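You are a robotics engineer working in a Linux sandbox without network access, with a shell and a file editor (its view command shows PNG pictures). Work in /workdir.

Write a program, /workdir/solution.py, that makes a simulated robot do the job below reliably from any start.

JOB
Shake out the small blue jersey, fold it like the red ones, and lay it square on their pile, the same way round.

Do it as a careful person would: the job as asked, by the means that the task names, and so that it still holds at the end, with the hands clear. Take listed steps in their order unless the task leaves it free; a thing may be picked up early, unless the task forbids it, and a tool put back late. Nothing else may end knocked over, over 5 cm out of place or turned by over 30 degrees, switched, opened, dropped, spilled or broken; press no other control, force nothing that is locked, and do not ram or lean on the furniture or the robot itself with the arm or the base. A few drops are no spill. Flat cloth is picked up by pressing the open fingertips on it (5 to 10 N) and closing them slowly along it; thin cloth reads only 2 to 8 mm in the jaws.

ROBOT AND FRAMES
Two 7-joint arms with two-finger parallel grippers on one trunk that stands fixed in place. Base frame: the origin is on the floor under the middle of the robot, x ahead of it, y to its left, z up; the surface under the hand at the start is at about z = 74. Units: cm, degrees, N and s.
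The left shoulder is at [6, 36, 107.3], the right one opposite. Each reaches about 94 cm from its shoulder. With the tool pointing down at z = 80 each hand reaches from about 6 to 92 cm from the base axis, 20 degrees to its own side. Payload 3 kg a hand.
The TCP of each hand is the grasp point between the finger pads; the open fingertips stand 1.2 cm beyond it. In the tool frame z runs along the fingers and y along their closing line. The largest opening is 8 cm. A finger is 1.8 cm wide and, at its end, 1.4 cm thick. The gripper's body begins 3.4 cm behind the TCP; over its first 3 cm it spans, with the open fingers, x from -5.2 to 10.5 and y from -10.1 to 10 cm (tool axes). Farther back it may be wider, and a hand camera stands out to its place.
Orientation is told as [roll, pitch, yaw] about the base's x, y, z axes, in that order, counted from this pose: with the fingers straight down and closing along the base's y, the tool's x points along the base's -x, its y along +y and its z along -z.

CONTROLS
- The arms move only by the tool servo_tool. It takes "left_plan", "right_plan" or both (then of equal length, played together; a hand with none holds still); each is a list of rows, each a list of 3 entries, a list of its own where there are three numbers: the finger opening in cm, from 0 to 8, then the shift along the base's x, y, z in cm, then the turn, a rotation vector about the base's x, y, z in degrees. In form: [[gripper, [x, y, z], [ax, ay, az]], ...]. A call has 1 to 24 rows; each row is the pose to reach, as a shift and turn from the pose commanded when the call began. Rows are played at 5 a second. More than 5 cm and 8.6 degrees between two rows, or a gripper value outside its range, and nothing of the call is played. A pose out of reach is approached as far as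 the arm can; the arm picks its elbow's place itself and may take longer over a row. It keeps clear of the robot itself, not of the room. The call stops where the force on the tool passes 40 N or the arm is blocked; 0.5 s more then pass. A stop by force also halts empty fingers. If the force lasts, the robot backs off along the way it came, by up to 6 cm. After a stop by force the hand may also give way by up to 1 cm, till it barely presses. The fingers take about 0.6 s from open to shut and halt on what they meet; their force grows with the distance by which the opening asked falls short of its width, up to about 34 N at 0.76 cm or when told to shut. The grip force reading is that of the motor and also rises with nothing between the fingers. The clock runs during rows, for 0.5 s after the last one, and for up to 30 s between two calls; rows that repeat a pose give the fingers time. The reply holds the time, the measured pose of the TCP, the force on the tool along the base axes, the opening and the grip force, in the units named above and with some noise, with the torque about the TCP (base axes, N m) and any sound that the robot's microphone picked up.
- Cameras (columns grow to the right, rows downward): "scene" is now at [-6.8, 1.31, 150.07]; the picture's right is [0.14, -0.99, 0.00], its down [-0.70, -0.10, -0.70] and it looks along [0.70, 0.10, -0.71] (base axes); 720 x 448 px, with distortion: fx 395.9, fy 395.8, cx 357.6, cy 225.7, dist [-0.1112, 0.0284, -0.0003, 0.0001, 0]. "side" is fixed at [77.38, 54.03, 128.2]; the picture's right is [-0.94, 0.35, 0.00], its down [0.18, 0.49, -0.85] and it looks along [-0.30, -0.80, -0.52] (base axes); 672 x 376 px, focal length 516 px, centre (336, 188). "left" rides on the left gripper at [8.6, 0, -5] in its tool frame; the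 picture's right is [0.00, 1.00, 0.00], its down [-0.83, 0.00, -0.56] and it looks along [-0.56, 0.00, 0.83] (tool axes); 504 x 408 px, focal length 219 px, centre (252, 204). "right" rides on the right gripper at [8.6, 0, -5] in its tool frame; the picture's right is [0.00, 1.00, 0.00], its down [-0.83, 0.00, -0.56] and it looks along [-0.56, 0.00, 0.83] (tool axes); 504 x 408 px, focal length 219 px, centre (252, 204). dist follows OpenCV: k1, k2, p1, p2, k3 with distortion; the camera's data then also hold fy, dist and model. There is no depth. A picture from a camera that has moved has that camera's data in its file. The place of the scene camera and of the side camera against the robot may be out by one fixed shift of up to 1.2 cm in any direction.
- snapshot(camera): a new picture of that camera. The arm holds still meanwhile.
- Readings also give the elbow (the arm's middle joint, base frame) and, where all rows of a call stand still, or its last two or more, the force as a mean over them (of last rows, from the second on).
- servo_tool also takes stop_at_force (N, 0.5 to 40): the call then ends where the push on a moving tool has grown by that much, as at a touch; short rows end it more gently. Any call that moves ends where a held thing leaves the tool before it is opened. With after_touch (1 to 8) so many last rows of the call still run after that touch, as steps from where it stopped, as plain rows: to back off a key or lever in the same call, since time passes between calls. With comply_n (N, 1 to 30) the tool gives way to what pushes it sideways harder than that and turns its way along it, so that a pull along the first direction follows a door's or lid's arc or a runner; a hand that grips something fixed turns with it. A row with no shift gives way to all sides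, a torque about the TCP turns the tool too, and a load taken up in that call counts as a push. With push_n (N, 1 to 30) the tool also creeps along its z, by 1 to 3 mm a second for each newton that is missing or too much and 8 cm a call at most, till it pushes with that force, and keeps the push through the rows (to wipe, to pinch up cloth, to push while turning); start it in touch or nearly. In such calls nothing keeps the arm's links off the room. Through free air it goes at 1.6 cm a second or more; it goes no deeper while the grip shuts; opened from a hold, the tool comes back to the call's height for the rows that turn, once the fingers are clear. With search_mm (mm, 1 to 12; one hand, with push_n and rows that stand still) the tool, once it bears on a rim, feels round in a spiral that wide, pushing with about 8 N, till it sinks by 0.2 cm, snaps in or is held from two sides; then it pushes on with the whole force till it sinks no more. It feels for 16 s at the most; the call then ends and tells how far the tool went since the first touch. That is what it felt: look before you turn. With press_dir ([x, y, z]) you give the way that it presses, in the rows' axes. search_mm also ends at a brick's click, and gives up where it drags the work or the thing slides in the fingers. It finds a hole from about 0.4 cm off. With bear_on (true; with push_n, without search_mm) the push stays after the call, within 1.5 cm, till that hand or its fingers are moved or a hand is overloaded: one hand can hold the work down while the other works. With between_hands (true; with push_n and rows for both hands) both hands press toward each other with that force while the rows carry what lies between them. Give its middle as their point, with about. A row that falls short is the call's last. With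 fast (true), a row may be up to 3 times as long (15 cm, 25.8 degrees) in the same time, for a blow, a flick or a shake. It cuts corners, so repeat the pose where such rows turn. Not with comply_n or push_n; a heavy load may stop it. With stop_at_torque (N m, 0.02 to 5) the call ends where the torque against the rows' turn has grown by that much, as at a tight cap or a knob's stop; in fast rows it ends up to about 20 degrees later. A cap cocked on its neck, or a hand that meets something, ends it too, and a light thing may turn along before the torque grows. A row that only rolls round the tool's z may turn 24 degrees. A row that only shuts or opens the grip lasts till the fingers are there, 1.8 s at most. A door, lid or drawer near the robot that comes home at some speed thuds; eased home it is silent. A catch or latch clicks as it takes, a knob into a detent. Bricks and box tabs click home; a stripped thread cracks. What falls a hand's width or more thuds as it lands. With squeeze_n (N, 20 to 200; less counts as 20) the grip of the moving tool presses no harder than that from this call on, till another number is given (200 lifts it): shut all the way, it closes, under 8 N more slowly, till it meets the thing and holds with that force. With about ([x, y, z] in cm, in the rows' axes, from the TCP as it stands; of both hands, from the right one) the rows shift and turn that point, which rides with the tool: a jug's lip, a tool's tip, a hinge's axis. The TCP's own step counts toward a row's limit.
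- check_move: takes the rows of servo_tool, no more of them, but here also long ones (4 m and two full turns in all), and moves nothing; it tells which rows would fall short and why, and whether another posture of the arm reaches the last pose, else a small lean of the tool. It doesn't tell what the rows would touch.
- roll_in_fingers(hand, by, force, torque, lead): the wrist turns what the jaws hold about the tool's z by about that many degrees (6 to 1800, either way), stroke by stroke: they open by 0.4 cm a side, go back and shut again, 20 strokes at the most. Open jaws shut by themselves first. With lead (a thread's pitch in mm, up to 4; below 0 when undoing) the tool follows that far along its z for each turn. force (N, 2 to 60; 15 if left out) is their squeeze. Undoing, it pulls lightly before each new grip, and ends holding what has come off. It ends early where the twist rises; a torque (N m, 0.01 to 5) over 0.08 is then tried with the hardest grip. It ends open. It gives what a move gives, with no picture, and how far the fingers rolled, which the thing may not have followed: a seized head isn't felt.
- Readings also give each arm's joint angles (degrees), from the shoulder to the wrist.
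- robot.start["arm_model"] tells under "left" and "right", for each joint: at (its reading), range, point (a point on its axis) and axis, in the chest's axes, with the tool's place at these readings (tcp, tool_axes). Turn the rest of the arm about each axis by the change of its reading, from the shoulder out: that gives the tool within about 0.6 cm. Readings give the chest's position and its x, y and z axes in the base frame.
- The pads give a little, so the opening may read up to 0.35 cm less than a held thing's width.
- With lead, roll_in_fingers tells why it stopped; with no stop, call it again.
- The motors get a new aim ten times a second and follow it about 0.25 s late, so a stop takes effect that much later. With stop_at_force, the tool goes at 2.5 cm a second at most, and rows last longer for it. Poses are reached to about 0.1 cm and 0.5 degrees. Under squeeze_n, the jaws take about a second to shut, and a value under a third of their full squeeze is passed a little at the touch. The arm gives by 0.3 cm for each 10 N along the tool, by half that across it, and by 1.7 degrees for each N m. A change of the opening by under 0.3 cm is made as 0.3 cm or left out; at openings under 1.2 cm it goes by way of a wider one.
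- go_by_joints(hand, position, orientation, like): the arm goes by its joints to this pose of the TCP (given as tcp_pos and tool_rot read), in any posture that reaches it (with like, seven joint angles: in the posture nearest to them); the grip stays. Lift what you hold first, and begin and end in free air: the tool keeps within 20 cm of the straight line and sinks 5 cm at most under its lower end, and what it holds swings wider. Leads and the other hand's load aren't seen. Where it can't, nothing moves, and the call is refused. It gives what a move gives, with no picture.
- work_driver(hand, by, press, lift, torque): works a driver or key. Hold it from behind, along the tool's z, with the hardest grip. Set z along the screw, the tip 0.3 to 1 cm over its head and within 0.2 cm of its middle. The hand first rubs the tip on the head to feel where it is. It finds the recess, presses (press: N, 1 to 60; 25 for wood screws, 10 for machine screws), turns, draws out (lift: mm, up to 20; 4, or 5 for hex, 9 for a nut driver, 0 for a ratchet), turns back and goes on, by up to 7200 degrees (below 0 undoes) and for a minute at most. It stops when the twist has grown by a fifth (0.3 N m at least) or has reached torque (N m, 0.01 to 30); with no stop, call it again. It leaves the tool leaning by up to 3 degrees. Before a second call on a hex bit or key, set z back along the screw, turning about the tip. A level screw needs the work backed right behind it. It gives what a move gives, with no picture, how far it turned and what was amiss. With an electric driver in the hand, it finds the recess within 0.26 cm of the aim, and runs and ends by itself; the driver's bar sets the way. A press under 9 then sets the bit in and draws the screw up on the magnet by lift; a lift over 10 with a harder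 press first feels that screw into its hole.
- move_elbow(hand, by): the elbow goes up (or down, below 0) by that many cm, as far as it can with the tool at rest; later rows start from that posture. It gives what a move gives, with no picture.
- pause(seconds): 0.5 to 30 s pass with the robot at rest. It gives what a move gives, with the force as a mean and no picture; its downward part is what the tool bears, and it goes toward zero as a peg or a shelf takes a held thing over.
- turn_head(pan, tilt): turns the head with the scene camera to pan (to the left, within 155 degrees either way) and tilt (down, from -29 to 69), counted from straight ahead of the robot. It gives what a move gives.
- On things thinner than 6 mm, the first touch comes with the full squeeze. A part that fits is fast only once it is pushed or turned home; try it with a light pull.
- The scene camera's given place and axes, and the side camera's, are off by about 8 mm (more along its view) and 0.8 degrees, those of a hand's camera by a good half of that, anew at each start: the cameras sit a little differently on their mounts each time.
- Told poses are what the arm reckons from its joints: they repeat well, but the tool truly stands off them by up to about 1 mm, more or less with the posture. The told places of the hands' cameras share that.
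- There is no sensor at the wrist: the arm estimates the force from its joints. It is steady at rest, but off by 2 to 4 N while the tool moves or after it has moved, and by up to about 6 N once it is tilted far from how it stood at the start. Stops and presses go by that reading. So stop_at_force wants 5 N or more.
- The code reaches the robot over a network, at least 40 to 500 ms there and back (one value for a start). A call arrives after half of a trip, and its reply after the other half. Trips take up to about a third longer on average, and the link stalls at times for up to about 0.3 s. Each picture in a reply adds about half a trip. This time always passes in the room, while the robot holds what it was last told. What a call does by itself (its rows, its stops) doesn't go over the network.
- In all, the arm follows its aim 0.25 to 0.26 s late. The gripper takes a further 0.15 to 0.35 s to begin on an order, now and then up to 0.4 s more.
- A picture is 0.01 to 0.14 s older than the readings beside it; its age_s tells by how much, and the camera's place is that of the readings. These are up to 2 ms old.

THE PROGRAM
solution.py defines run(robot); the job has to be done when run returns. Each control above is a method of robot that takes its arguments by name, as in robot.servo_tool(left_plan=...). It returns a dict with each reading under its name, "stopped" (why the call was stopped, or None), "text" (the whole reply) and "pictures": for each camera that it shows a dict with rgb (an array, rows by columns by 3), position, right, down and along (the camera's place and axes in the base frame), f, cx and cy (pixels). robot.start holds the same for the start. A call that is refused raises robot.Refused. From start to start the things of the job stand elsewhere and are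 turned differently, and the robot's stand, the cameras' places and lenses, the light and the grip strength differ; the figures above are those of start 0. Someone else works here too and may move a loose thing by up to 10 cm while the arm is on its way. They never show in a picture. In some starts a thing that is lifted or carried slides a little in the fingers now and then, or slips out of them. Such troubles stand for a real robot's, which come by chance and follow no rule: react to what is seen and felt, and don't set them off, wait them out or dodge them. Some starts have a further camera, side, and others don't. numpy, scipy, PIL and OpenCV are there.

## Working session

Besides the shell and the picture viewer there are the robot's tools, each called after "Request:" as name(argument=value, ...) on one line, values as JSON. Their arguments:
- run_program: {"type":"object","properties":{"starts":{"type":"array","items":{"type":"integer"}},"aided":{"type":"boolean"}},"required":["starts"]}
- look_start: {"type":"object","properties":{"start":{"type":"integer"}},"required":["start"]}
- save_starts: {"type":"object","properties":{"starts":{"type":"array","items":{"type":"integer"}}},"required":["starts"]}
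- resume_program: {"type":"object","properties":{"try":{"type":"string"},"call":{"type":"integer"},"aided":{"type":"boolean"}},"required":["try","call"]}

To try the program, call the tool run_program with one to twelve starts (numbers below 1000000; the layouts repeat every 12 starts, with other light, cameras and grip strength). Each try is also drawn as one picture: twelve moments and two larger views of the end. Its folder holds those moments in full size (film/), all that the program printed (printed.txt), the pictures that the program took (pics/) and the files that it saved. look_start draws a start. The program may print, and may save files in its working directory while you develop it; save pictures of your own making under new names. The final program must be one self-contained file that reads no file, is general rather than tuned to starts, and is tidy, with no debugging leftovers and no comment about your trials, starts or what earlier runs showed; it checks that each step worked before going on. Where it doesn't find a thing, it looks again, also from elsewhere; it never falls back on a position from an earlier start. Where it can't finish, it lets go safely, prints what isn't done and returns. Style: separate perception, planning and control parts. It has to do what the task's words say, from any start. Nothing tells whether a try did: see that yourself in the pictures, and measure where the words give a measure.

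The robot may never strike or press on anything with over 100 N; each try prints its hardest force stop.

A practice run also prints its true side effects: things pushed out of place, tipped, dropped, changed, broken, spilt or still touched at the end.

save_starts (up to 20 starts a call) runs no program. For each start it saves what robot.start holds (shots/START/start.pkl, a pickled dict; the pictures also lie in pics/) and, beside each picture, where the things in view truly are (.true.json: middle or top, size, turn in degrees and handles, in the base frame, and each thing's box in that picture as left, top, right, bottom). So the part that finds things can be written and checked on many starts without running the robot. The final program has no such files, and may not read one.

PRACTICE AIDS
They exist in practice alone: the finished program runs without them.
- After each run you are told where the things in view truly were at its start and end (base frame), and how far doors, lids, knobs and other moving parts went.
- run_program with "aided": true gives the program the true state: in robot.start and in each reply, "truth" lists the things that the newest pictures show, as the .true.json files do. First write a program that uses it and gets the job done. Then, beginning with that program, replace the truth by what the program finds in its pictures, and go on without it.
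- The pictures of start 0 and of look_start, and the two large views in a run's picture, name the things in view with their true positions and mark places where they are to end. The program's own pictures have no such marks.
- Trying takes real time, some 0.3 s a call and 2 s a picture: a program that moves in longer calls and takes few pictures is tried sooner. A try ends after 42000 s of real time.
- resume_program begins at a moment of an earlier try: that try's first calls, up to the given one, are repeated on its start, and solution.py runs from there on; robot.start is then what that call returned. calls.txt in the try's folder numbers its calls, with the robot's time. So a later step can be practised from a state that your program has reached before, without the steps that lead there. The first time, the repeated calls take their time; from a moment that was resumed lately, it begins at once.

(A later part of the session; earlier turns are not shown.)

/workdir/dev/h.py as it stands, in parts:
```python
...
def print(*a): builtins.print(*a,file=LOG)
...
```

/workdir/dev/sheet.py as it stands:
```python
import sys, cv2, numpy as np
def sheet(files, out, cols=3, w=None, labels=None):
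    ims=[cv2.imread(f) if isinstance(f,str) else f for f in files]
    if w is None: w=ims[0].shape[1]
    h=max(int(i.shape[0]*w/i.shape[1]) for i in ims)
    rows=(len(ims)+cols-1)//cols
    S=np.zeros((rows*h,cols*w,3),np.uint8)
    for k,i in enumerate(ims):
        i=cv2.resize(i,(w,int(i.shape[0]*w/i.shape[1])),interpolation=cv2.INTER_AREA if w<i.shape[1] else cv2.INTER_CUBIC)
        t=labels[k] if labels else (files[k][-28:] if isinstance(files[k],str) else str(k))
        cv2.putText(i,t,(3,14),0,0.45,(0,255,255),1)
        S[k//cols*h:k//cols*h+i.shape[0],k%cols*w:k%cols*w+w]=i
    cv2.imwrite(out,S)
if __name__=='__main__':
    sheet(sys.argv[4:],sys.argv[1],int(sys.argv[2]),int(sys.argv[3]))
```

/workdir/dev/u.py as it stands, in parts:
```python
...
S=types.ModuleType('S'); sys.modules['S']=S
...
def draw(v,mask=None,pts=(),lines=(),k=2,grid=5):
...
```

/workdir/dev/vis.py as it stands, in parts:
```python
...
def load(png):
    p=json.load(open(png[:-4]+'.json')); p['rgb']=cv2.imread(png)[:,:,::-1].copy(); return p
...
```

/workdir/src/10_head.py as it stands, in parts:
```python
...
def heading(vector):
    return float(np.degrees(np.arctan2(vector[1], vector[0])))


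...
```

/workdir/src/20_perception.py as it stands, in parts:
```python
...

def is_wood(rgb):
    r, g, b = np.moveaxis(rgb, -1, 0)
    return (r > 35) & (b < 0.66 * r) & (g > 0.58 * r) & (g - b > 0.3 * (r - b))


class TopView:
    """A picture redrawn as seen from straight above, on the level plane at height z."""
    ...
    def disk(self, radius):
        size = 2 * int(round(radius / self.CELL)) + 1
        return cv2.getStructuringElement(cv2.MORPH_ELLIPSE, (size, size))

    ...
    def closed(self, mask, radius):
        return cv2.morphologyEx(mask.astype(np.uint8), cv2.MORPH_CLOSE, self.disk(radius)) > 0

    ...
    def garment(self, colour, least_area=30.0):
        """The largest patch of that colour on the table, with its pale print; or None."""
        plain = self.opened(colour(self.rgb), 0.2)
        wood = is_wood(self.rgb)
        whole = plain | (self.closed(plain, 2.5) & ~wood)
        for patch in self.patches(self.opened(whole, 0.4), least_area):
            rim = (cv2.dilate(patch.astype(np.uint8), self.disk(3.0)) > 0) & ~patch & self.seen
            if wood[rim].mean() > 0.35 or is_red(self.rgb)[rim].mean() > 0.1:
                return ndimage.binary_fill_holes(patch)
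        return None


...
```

View /workdir/view/a.png

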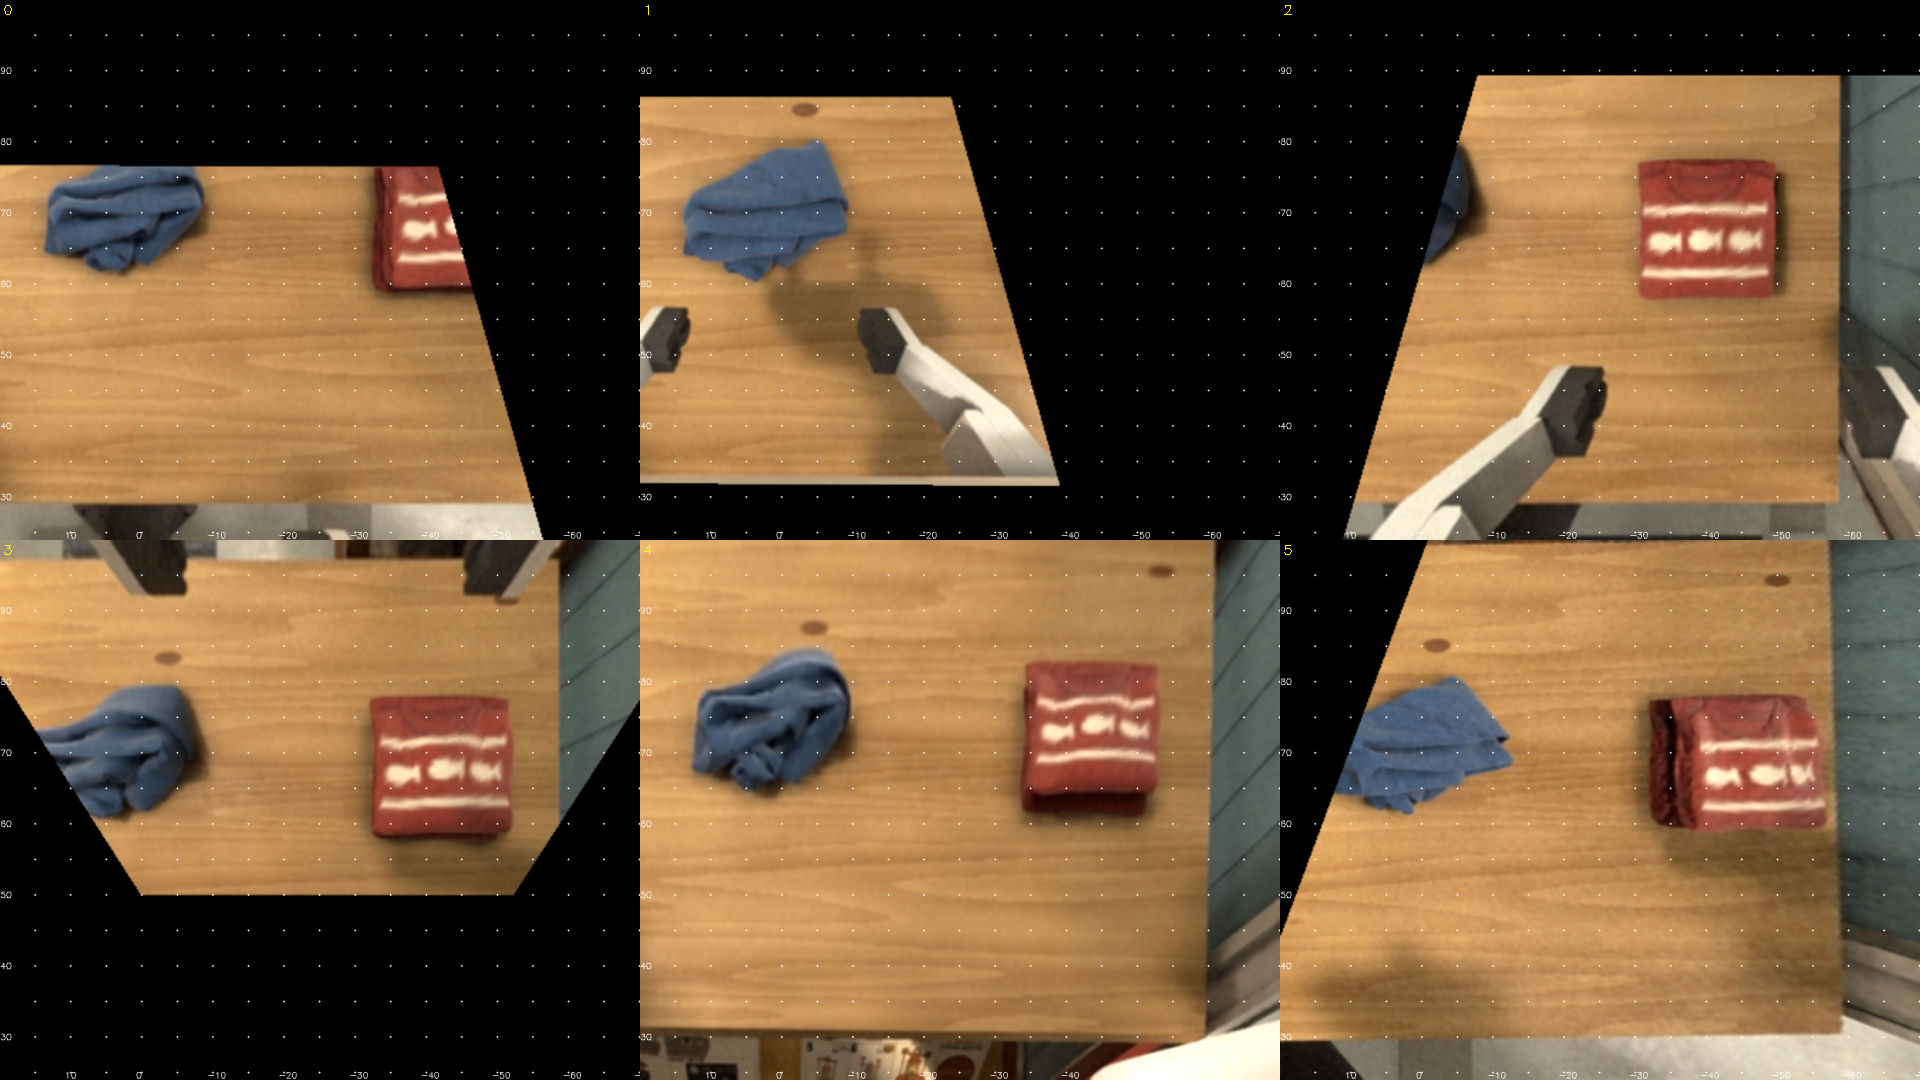

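```bash
cd /workdir; python3 - <<'E'
s=open('src/20_perception.py').read()
s=s.replace('''def is_wood(rgb):''','''def is_pale(rgb):
    r, g, b = np.moveaxis(rgb, -1, 0)
    return (b > 0.58 * r) & (r > 0.9 * b) & (r > 85)


def is_wood(rgb):''').replace("(b < 0.66 * r) & (g > 0.58 * r)","(b < 0.6 * r) & (g > 0.58 * r)")
s=s.replace('''        whole = plain | (self.closed(plain, 2.5) & ~wood)
''','''        pale = cv2.dilate(is_pale(self.rgb).astype(np.uint8), self.disk(0.6)) > 0
        whole = plain | (self.closed(plain, 2.5) & pale)
''')
s+='''
def outline(view, mask):
    """The rim of a mask as points 0.25 cm apart, counter-clockwise."""
    contours = cv2.findContours(mask.astype(np.uint8), cv2.RETR_EXTERNAL, cv2.CHAIN_APPROX_NONE)[0]
    cells = max(contours, key=len)[:, 0]
    rim = ndimage.gaussian_filter1d(view.xy[cells[:, 1], cells[:, 0]], 1.5, axis=0, mode="wrap")
    if np.sum(rim[:, 0] * np.roll(rim[:, 1], -1) - rim[:, 1] * np.roll(rim[:, 0], -1)) < 0:
        rim = rim[::-1]
    run = np.append(0, np.cumsum(np.linalg.norm(np.diff(rim, axis=0), axis=1)))
    even = np.arange(0, run[-1], 0.25)
    return np.stack([np.interp(even, run, rim[:, 0]), np.interp(even, run, rim[:, 1])], axis=-1)


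@dataclass
class End:
    """A free end of cloth: its tip and the direction from there into the cloth."""

    tip: np.ndarray
    inward: np.ndarray

    def at(self, depth):
        return self.tip + depth * self.inward


def find_lobes(view, mask):
    """Small ends that peep out from under a heap, the plainest first."""
    rim = outline(view, mask)
    fine, middle, coarse = (ndimage.gaussian_filter1d(rim, width / 0.25, axis=0, mode="wrap")
                            for width in (1.0, 2.0, 4.0))
    ahead = np.roll(coarse, -1, axis=0) - np.roll(coarse, 1, axis=0)
    inward = np.stack([-ahead[:, 1], ahead[:, 0]], axis=-1) / np.linalg.norm(ahead, axis=1)[:, None]
    bulge = np.sum((middle - fine) * inward, axis=1) - K * np.sum((coarse - middle) * inward, axis=1)
    peaks = np.flatnonzero(bulge == ndimage.maximum_filter1d(bulge, 33, mode="wrap"))
    DBG[:] = np.sort(bulge[peaks])[::-1][:3]
    return [End(fine[i], inward[i]) for i in peaks[np.argsort(-bulge[peaks])]]
'''
open('src/20_perception.py','w').write(s)
E
python3 - <<'E'
exec(open('/workdir/dev/u.py').read())
S.DBG=[]
for K in (0.3,0.45,0.6,0.8):
  S.K=K; ims=[]; print(K)
  for i in range(12):
    fs=sorted(glob.glob(f'/workdir/keep/009/{i}/*_right.png')); t=json.load(open(f'/workdir/shots/{i}/pics/000_scene.true.json'))['things'][0]
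    p=load(fs[1]); v=S.TopView(p,74.6,t['centre'][:2],(17,17)); m=v.garment(S.is_blue); L=S.find_lobes(v,m)
    print('  ',i,L[0].at(1.8)-t['own_corners'][1][:2],np.round(np.array(S.DBG)*100))
    ims.append(draw(v,m,[l.at(1.8) for l in L[:3]]+[t['own_corners'][1]]))
  if K==0.6: sheet(ims,'/workdir/view/a.png',6,310)
E
```

```text
0.3
   0 [3.9 6.6] [22. 21. 21.]
   1 [5.8 4.1] [25. 18. 17.]
   2 [5.3 4.3] [23. 19. 18.]
   3 [4.6 5.2] [23. 18. 18.]
   4 [4.4 5.6] [22. 20. 20.]
   5 [5.3 3.9] [22. 21. 19.]
   6 [7.  2.8] [23. 20. 19.]
   7 [7.  3.5] [24. 19. 18.]
   8 [5.2 5.6] [24. 18. 17.]
   9 [6.3 2.8] [23. 19. 18.]
   10 [-0.5 -0.9] [21. 21. 20.]
   11 [5.4 4.7] [22. 20. 20.]
0.45
   0 [ 3. -5.] [12. 11.  8.]
   1 [5.7 4. ] [10.  9.  8.]
   2 [ 0.8 -5.8] [9. 9. 8.]
   3 [4.6 5.2] [9. 8. 8.]
   4 [ 2.3 -5.7] [11. 10.  7.]
   5 [ 0.2 -1.7] [10.  9.  8.]
   6 [-0.5 -6.1] [12. 10.  8.]
   7 [-0.9 -5.5] [10.  9.  8.]
   8 [5.2 5.6] [10.  9.  7.]
   9 [6.3 2.8] [9. 8. 8.]
   10 [-0.8 -5.6] [12. 11.  6.]
   11 [ 0.3 -5.5] [10. 10.  8.]
0.6
   0 [ 3. -5.] [ 9.  1. -4.]
   1 [ 0.  -5.9] [ 4. -1. -3.]
   2 [ 0.8 -5.8] [ 5. -1. -5.]
   3 [ 1.6 -5.6] [ 4. -2. -3.]
   4 [ 2.3 -5.7] [ 8. -0. -4.]
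   5 [ 0.3 -6.3] [ 6. -0. -5.]
   6 [-0.5 -6.1] [ 8.  0. -4.]
   7 [-0.9 -5.5] [ 6. -1. -2.]
   8 [ 1.8 -5.8] [ 4. -2. -3.]
   9 [-1.5 -5.8] [ 4. -1. -3.]
   10 [-0.8 -5.6] [ 9.  1. -2.]
   11 [ 0.3 -5.5] [ 7.  0. -4.]
0.8
   0 [ 3. -5.] [  4.  -5. -12.]
   1 [ 0.  -5.9] [ -2.  -3. -14.]
   2 [ 0.8 -5.8] [ -1.  -6. -14.]
   3 [ 1.6 -5.6] [ -2.  -4. -14.]
   4 [ 2.3 -5.7] [  3.  -6. -14.]
   5 [ 0.3 -6.3] [  1.  -7. -13.]
   6 [-0.5 -6.1] [  4.  -4. -13.]
   7 [-0.9 -5.5] [  1.  -3. -14.]
   8 [ 1.8 -5.8] [ -1.  -3. -15.]
   9 [-1.5 -5.8] [ -1.  -4. -14.]
   10 [-0.8 -5.6] [  5.  -3. -12.]
   11 [ 0.3 -5.5] [  2.  -4. -13.]
```

View /workdir/view/a.png

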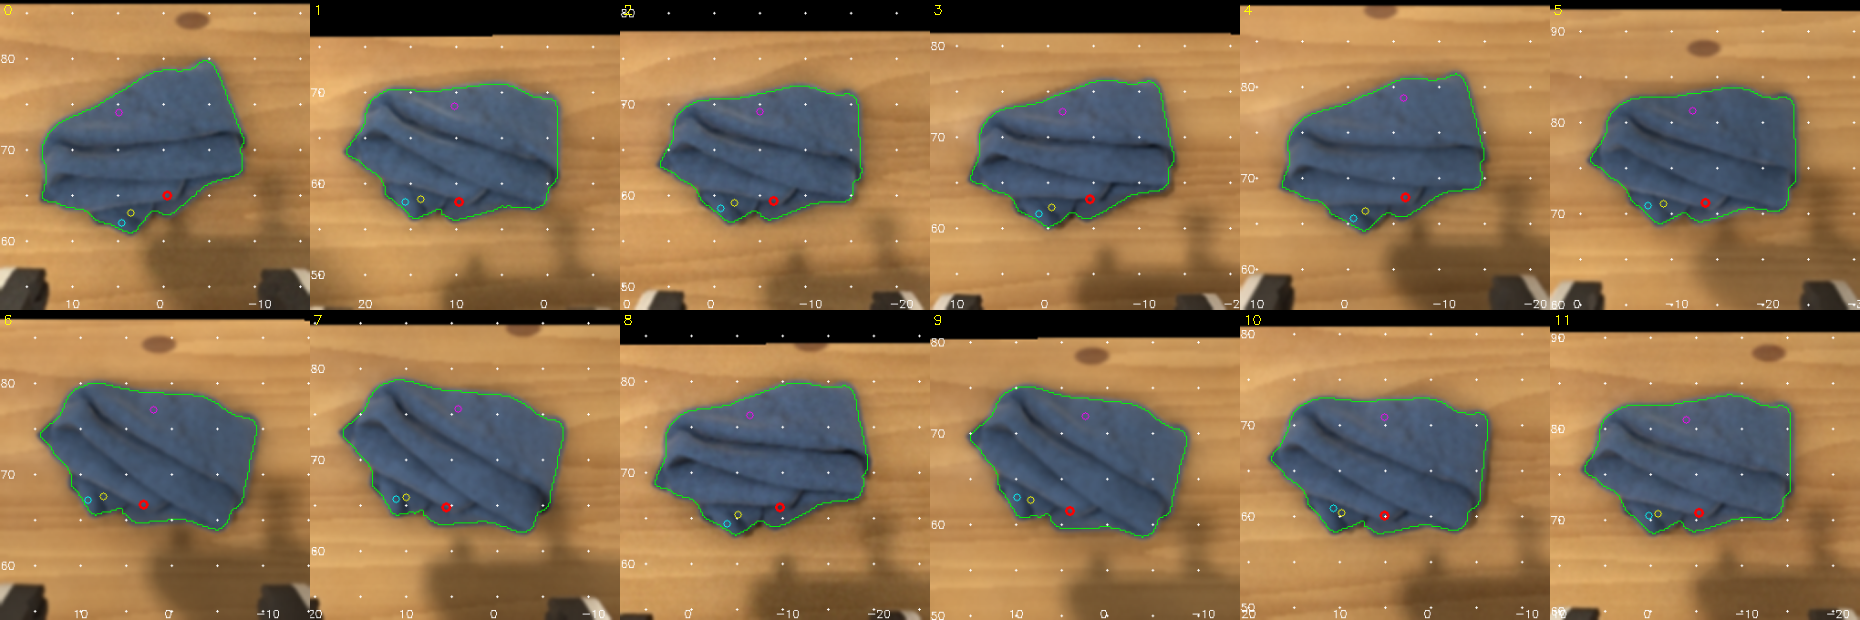

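```bash
cd /workdir; python3 - <<'E'
s=open('src/20_perception.py').read()
a=s.index('def find_lobes')
s=s[:a]+'''def find_lobes(view, mask):
    """Ends that peep out from under a heap (bulges beside a notch in its rim), the plainest first."""
    rim = outline(view, mask)
    fine, middle, coarse = (ndimage.gaussian_filter1d(rim, width / 0.25, axis=0, mode="wrap")
                            for width in (0.5, 1.5, 3.0))
    ahead = np.roll(coarse, -1, axis=0) - np.roll(coarse, 1, axis=0)
    inward = np.stack([-ahead[:, 1], ahead[:, 0]], axis=-1) / np.linalg.norm(ahead, axis=1)[:, None]
    bulge = np.sum((middle - fine) * inward, axis=1)
    score = bulge * np.maximum(0.01, ndimage.maximum_filter1d(-bulge, 33, mode="wrap"))
    peaks = np.flatnonzero(score == ndimage.maximum_filter1d(score, 25, mode="wrap"))
    DBG[:] = np.sort(score[peaks])[::-1][:3]
    return [End(middle[i], inward[i]) for i in peaks[np.argsort(-score[peaks])]]
'''
open('src/20_perception.py','w').write(s)
E
python3 - <<'E'
exec(open('/workdir/dev/u.py').read())
S.DBG=[]; ims=[]
for i in range(12):
    fs=sorted(glob.glob(f'/workdir/keep/009/{i}/*_right.png')); t=json.load(open(f'/workdir/shots/{i}/pics/000_scene.true.json'))['things'][0]
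    for f in (fs[1],fs[0],f'/workdir/shots/{i}/pics/000_left.png'):
        p=load(f); v=S.TopView(p,74.6,t['centre'][:2],(17,17)); m=v.garment(S.is_blue)
        if m is None: continue
        L=S.find_lobes(v,m)
        print('  ',i,L[0].at(1.2)-t['own_corners'][1][:2],round(S.heading(L[0].inward)),np.round(np.array(S.DBG)*1000),end=' | ')
        if f==fs[1]: ims.append(draw(v,m,[l.at(1.2) for l in L[:3]]+[t['own_corners'][1]]))
    print()
sheet(ims,'/workdir/view/a.png',6,310)
E
```

```text
   0 [ 0.7 -1. ] 6 [141.  88.  72.] |    0 [3.8 6.6] -46 [206. 122.  72.] |    0 [3.3 6.6] -46 [207. 156.  49.] | 
   1 [-0.1 -1.5] -21 [123.  88.  81.] |    1 [5.6 4.2] -72 [190. 114.  71.] |    1 [5.1 4.3] -71 [183. 132.  66.] | 
   2 [ 0.2 -1.3] -16 [121.  80.  77.] |    2 [5.  4.7] -66 [190. 111.  74.] |    2 [5.7 5.5] -64 [183. 127.  55.] | 
   3 [ 0.3 -1.3] -7 [118. 102.  75.] |    3 [4.  5.6] -60 [225. 131.  76.] |    3 [1.3 0.6] -28 [255. 223.  72.] | 
   4 [ 0.5 -1.3] -1 [122.  79.  71.] |    4 [4.1 5.7] -56 [233. 145.  46.] |    4 [3.9 5.6] -48 [212. 186.  51.] | 
   5 [-0.2 -1.7] -17 [122.  70.  67.] |    5 [4.3 4.2] -75 [259. 149.  68.] |    5 [ 1.3 -0.2] -36 [247. 241.  56.] | 
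   6 [ 0.1 -1.4] -30 [136.  87.  66.] |    6 [6.8 2.8] -84 [227. 131.  69.] |    6 [6.3 2.7] -76 [276. 240.  55.] | 
   7 [-0.1 -0.7] -33 [112.  82.  66.] |    7 [7.1 3.5] -84 [215. 135.  71.] |    7 [6.9 3.5] -85 [251. 176.  51.] | 
   8 [ 0.6 -1.1] -9 [110. 108.  70.] |    8 [5.1 5.7] -56 [243. 168.  81.] |    8 [4.1 5.2] -52 [210. 205.  34.] | 
   9 [-0.6 -1.2] -34 [113.  73.  71.] |    9 [6.4 2.7] -85 [206. 118.  74.] |    9 [6.  3.2] -78 [249. 223.  42.] | 
   10 [-0.9 -0.7] -22 [145.  87.  68.] |    10 [5.8 4.6] -75 [176. 101.  85.] |    10 [5.5 4.2] -76 [244. 166.  46.] | 
   11 [-0.2 -0.9] -18 [140.  86.  81.] |    11 [1.2 0.6] -39 [155. 138.  88.] |    11 [4.9 4.4] -66 [267. 199.  55.] | 
```

```bash
cd /workdir; python3 - <<'E'
s=open('src/20_perception.py').read()
a=s.index('def find_lobes')
s=s[:a]+'''def find_lobes(view, mask):
    """Ends that peep out from under a heap, the plainest first.

    Such an end shows as a small bulge beside a notch in the rim, away from the heap's corners.
    """
    rim = outline(view, mask)
    fine, middle, coarse, blunt = (ndimage.gaussian_filter1d(rim, width / 0.25, axis=0, mode="wrap")
                                   for width in (0.5, 1.5, 3.0, 5.0))
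    ahead = np.roll(coarse, -1, axis=0) - np.roll(coarse, 1, axis=0)
    inward = np.stack([-ahead[:, 1], ahead[:, 0]], axis=-1) / np.linalg.norm(ahead, axis=1)[:, None]
    bulge = np.sum((middle - fine) * inward, axis=1)
    notch = np.maximum(0.01, ndimage.maximum_filter1d(-bulge, 33, mode="wrap"))
    corner = np.maximum(K, np.sum((blunt - coarse) * inward, axis=1))
    score = bulge * notch / corner ** 3
    peaks = np.flatnonzero(score == ndimage.maximum_filter1d(score, 25, mode="wrap"))
    o=peaks[np.argsort(-score[peaks])][:3];DBG[:] = score[o],corner[o]
    return [End(middle[i], inward[i]) for i in peaks[np.argsort(-score[peaks])]]
'''
open('src/20_perception.py','w').write(s)
E
python3 - <<'E'
exec(open('/workdir/dev/u.py').read())
S.DBG=[]; ims=[]; S.K=0.9
for i in range(12):
    fs=sorted(glob.glob(f'/workdir/keep/009/{i}/*_right.png')); t=json.load(open(f'/workdir/shots/{i}/pics/000_scene.true.json'))['things'][0]
    for f in (fs[1],fs[0],f'/workdir/shots/{i}/pics/000_left.png'):
        p=load(f); v=S.TopView(p,74.6,t['centre'][:2],(17,17)); m=v.garment(S.is_blue)
        if m is None: continue
        L=S.find_lobes(v,m)
        print('  ',i,L[0].at(1.2)-t['own_corners'][1][:2],np.round(np.array(S.DBG[0])*1000),S.DBG[1],end=' | ')
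    print()
E
```

```text
   0 [ 0.7 -1. ] [193. 120.  78.] [0.9 0.9 0.9] |    0 [3.7 6.5] [254. 167.  98.] [0.9 0.9 0.9] |    0 [3.3 6.5] [219. 215.  67.] [1.  0.9 0.9] | 
   1 [-0.1 -1.5] [169. 112. 101.] [0.9 0.9 0.9] |    1 [5.5 4.2] [227. 157.  97.] [0.9 0.9 0.9] |    1 [5.  4.3] [215. 181.  90.] [0.9 0.9 0.9] | 
   2 [ 0.2 -1.3] [167. 109.  81.] [0.9 0.9 1. ] |    2 [5.  4.7] [230. 152. 101.] [0.9 0.9 0.9] |    2 [5.6 5.4] [214. 174.  75.] [0.9 0.9 0.9] | 
   3 [ 0.3 -1.3] [161. 108. 103.] [0.9 1.  0.9] |    3 [3.9 5.5] [283. 179. 105.] [0.9 0.9 0.9] |    3 [1.3 0.6] [349. 306.  99.] [0.9 0.9 0.9] | 
   4 [ 0.5 -1.3] [168.  94.  87.] [0.9 0.9 0.9] |    4 [4.  5.7] [305. 199.  64.] [0.9 0.9 0.9] |    4 [3.9 5.5] [278. 255.  70.] [0.9 0.9 0.9] | 
   5 [-0.2 -1.7] [168.  96.  83.] [0.9 0.9 0.9] |    5 [4.3 4.1] [242. 204.  93.] [0.9 0.9 0.9] |    5 [ 1.3 -0.2] [338. 322.  77.] [0.9 0.9 0.9] | 
   6 [ 0.1 -1.4] [186. 120.  79.] [0.9 0.9 0.9] |    6 [6.8 2.8] [201. 180.  94.] [1.  0.9 0.9] |    6 [6.3 2.7] [372. 329.  75.] [0.9 0.9 0.9] | 
   7 [-0.1 -0.7] [153.  97.  91.] [0.9 0.9 0.9] |    7 [7.  3.4] [228. 186.  97.] [1.  0.9 0.9] |    7 [6.8 3.4] [331. 241.  70.] [0.9 0.9 0.9] | 
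   8 [ 0.6 -1.1] [151. 121.  96.] [0.9 0.9 0.9] |    8 [5.1 5.7] [333. 231. 112.] [0.9 0.9 0.9] |    8 [4.1 5.2] [282. 281.  47.] [0.9 0.9 0.9] | 
   9 [-0.6 -1.2] [155. 100.  78.] [0.9 0.9 1. ] |    9 [6.4 2.7] [281. 163. 101.] [0.9 0.9 0.9] |    9 [6.  3.2] [322. 306.  58.] [0.9 0.9 0.9] | 
   10 [-0.9 -0.7] [198. 119.  87.] [0.9 0.9 0.9] |    10 [5.7 4.6] [235. 138. 117.] [0.9 0.9 0.9] |    10 [5.4 4.1] [314. 227.  63.] [0.9 0.9 0.9] | 
   11 [-0.2 -0.9] [192. 118.  89.] [0.9 0.9 1. ] |    11 [1.2 0.6] [213. 157. 120.] [0.9 0.9 0.9] |    11 [4.8 4.3] [330. 273.  75.] [0.9 0.9 0.9] | 
```

```bash
cd /workdir; python3 - <<'E'
s=open('src/20_perception.py').read()
s=s.replace('''    fine, middle, coarse, blunt = (ndimage.gaussian_filter1d(rim, width / 0.25, axis=0, mode="wrap")
                                   for width in (0.5, 1.5, 3.0, 5.0))''','''    fine, middle, coarse = (ndimage.gaussian_filter1d(rim, width / 0.25, axis=0, mode="wrap")
                            for width in (0.5, 1.5, 3.0))''').replace("(blunt - coarse)","(coarse - middle)").replace("corner ** 3","corner ** 2")
open('src/20_perception.py','w').write(s)
E
python3 - <<'E'
exec(open('/workdir/dev/u.py').read())
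S.DBG=[]; ims=[]; S.K=0.6
for i in range(12):
    fs=sorted(glob.glob(f'/workdir/keep/009/{i}/*_right.png')); t=json.load(open(f'/workdir/shots/{i}/pics/000_scene.true.json'))['things'][0]
    for f in (fs[1],fs[0],f'/workdir/shots/{i}/pics/000_left.png'):
        p=load(f); v=S.TopView(p,74.6,t['centre'][:2],(17,17)); m=v.garment(S.is_blue)
        if m is None: continue
        L=S.find_lobes(v,m)
        print('  ',i,L[0].at(1.2)-t['own_corners'][1][:2],np.round(np.array(S.DBG[0])*1000),np.round(S.DBG[1]*100),end=' | ')
    print()
E
```

```text
   0 [ 0.7 -1. ] [391. 244. 136.] [60. 60. 69.] |    0 [3.7 6.4] [339. 339. 199.] [70. 60. 60.] |    0 [1.5 1.2] [435. 333. 136.] [60. 60. 60.] | 
   1 [-0.1 -1.5] [342. 226. 163.] [60. 60. 73.] |    1 [1.5 0.3] [317. 311. 197.] [60. 75. 60.] |    1 [0.9 0.3] [366. 313. 182.] [60. 76. 60.] | 
   2 [ 0.2 -1.3] [337. 222. 149.] [60. 60. 72.] |    2 [5.  4.7] [322. 308. 205.] [77. 60. 60.] |    2 [1.9 1. ] [352. 303. 152.] [60. 75. 60.] | 
   3 [ 0.3 -1.3] [327. 209. 187.] [60. 60. 72.] |    3 [3.9 5.5] [363. 363. 212.] [78. 60. 60.] |    3 [1.3 0.6] [707. 444. 201.] [60. 60. 60.] | 
   4 [ 0.5 -1.3] [340. 190. 155.] [60. 60. 72.] |    4 [1.4 0.9] [404. 376. 129.] [60. 78. 60.] |    4 [1.4 0.2] [517. 358. 141.] [60. 71. 60.] | 
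   5 [-0.2 -1.7] [340. 195. 139.] [60. 60. 61.] |    5 [0.7 0.3] [413. 357. 188.] [60. 66. 60.] |    5 [ 1.3 -0.2] [685. 427. 157.] [60. 64. 60.] | 
   6 [ 0.1 -1.4] [377. 242. 133.] [60. 60. 66.] |    6 [ 2.4 -0.1] [365. 329. 191.] [60. 77. 60.] |    6 [ 1.5 -0.5] [666. 464. 152.] [60. 65. 60.] | 
   7 [-0.1 -0.7] [311. 184. 157.] [60. 60. 71.] |    7 [2.5 0.7] [376. 354. 197.] [60. 75. 60.] |    7 [1.9 0.4] [489. 412. 119.] [60. 62. 63.] | 
   8 [ 0.6 -1.1] [305. 194. 194.] [60. 73. 60.] |    8 [2.1 1.1] [468. 403. 226.] [60. 75. 60.] |    8 [1.  0.3] [569. 379.  96.] [60. 65. 60.] | 
   9 [-0.6 -1.2] [314. 202. 135.] [60. 60. 73.] |    9 [6.3 2.7] [354. 329. 205.] [73. 60. 60.] |    9 [ 0.9 -0.1] [619. 422. 118.] [60. 62. 60.] | 
   10 [-0.9 -0.7] [402. 241. 153.] [60. 60. 61.] |    10 [5.7 4.6] [305. 280. 212.] [75. 60. 61.] |    10 [1.2 0.5] [460. 400. 127.] [60. 61. 60.] | 
   11 [-0.2 -0.9] [388. 238. 157.] [60. 60. 72.] |    11 [1.2 0.6] [431. 243. 236.] [60. 60. 71.] |    11 [1.1 0.1] [553. 421. 152.] [60. 60. 60.] | 
```

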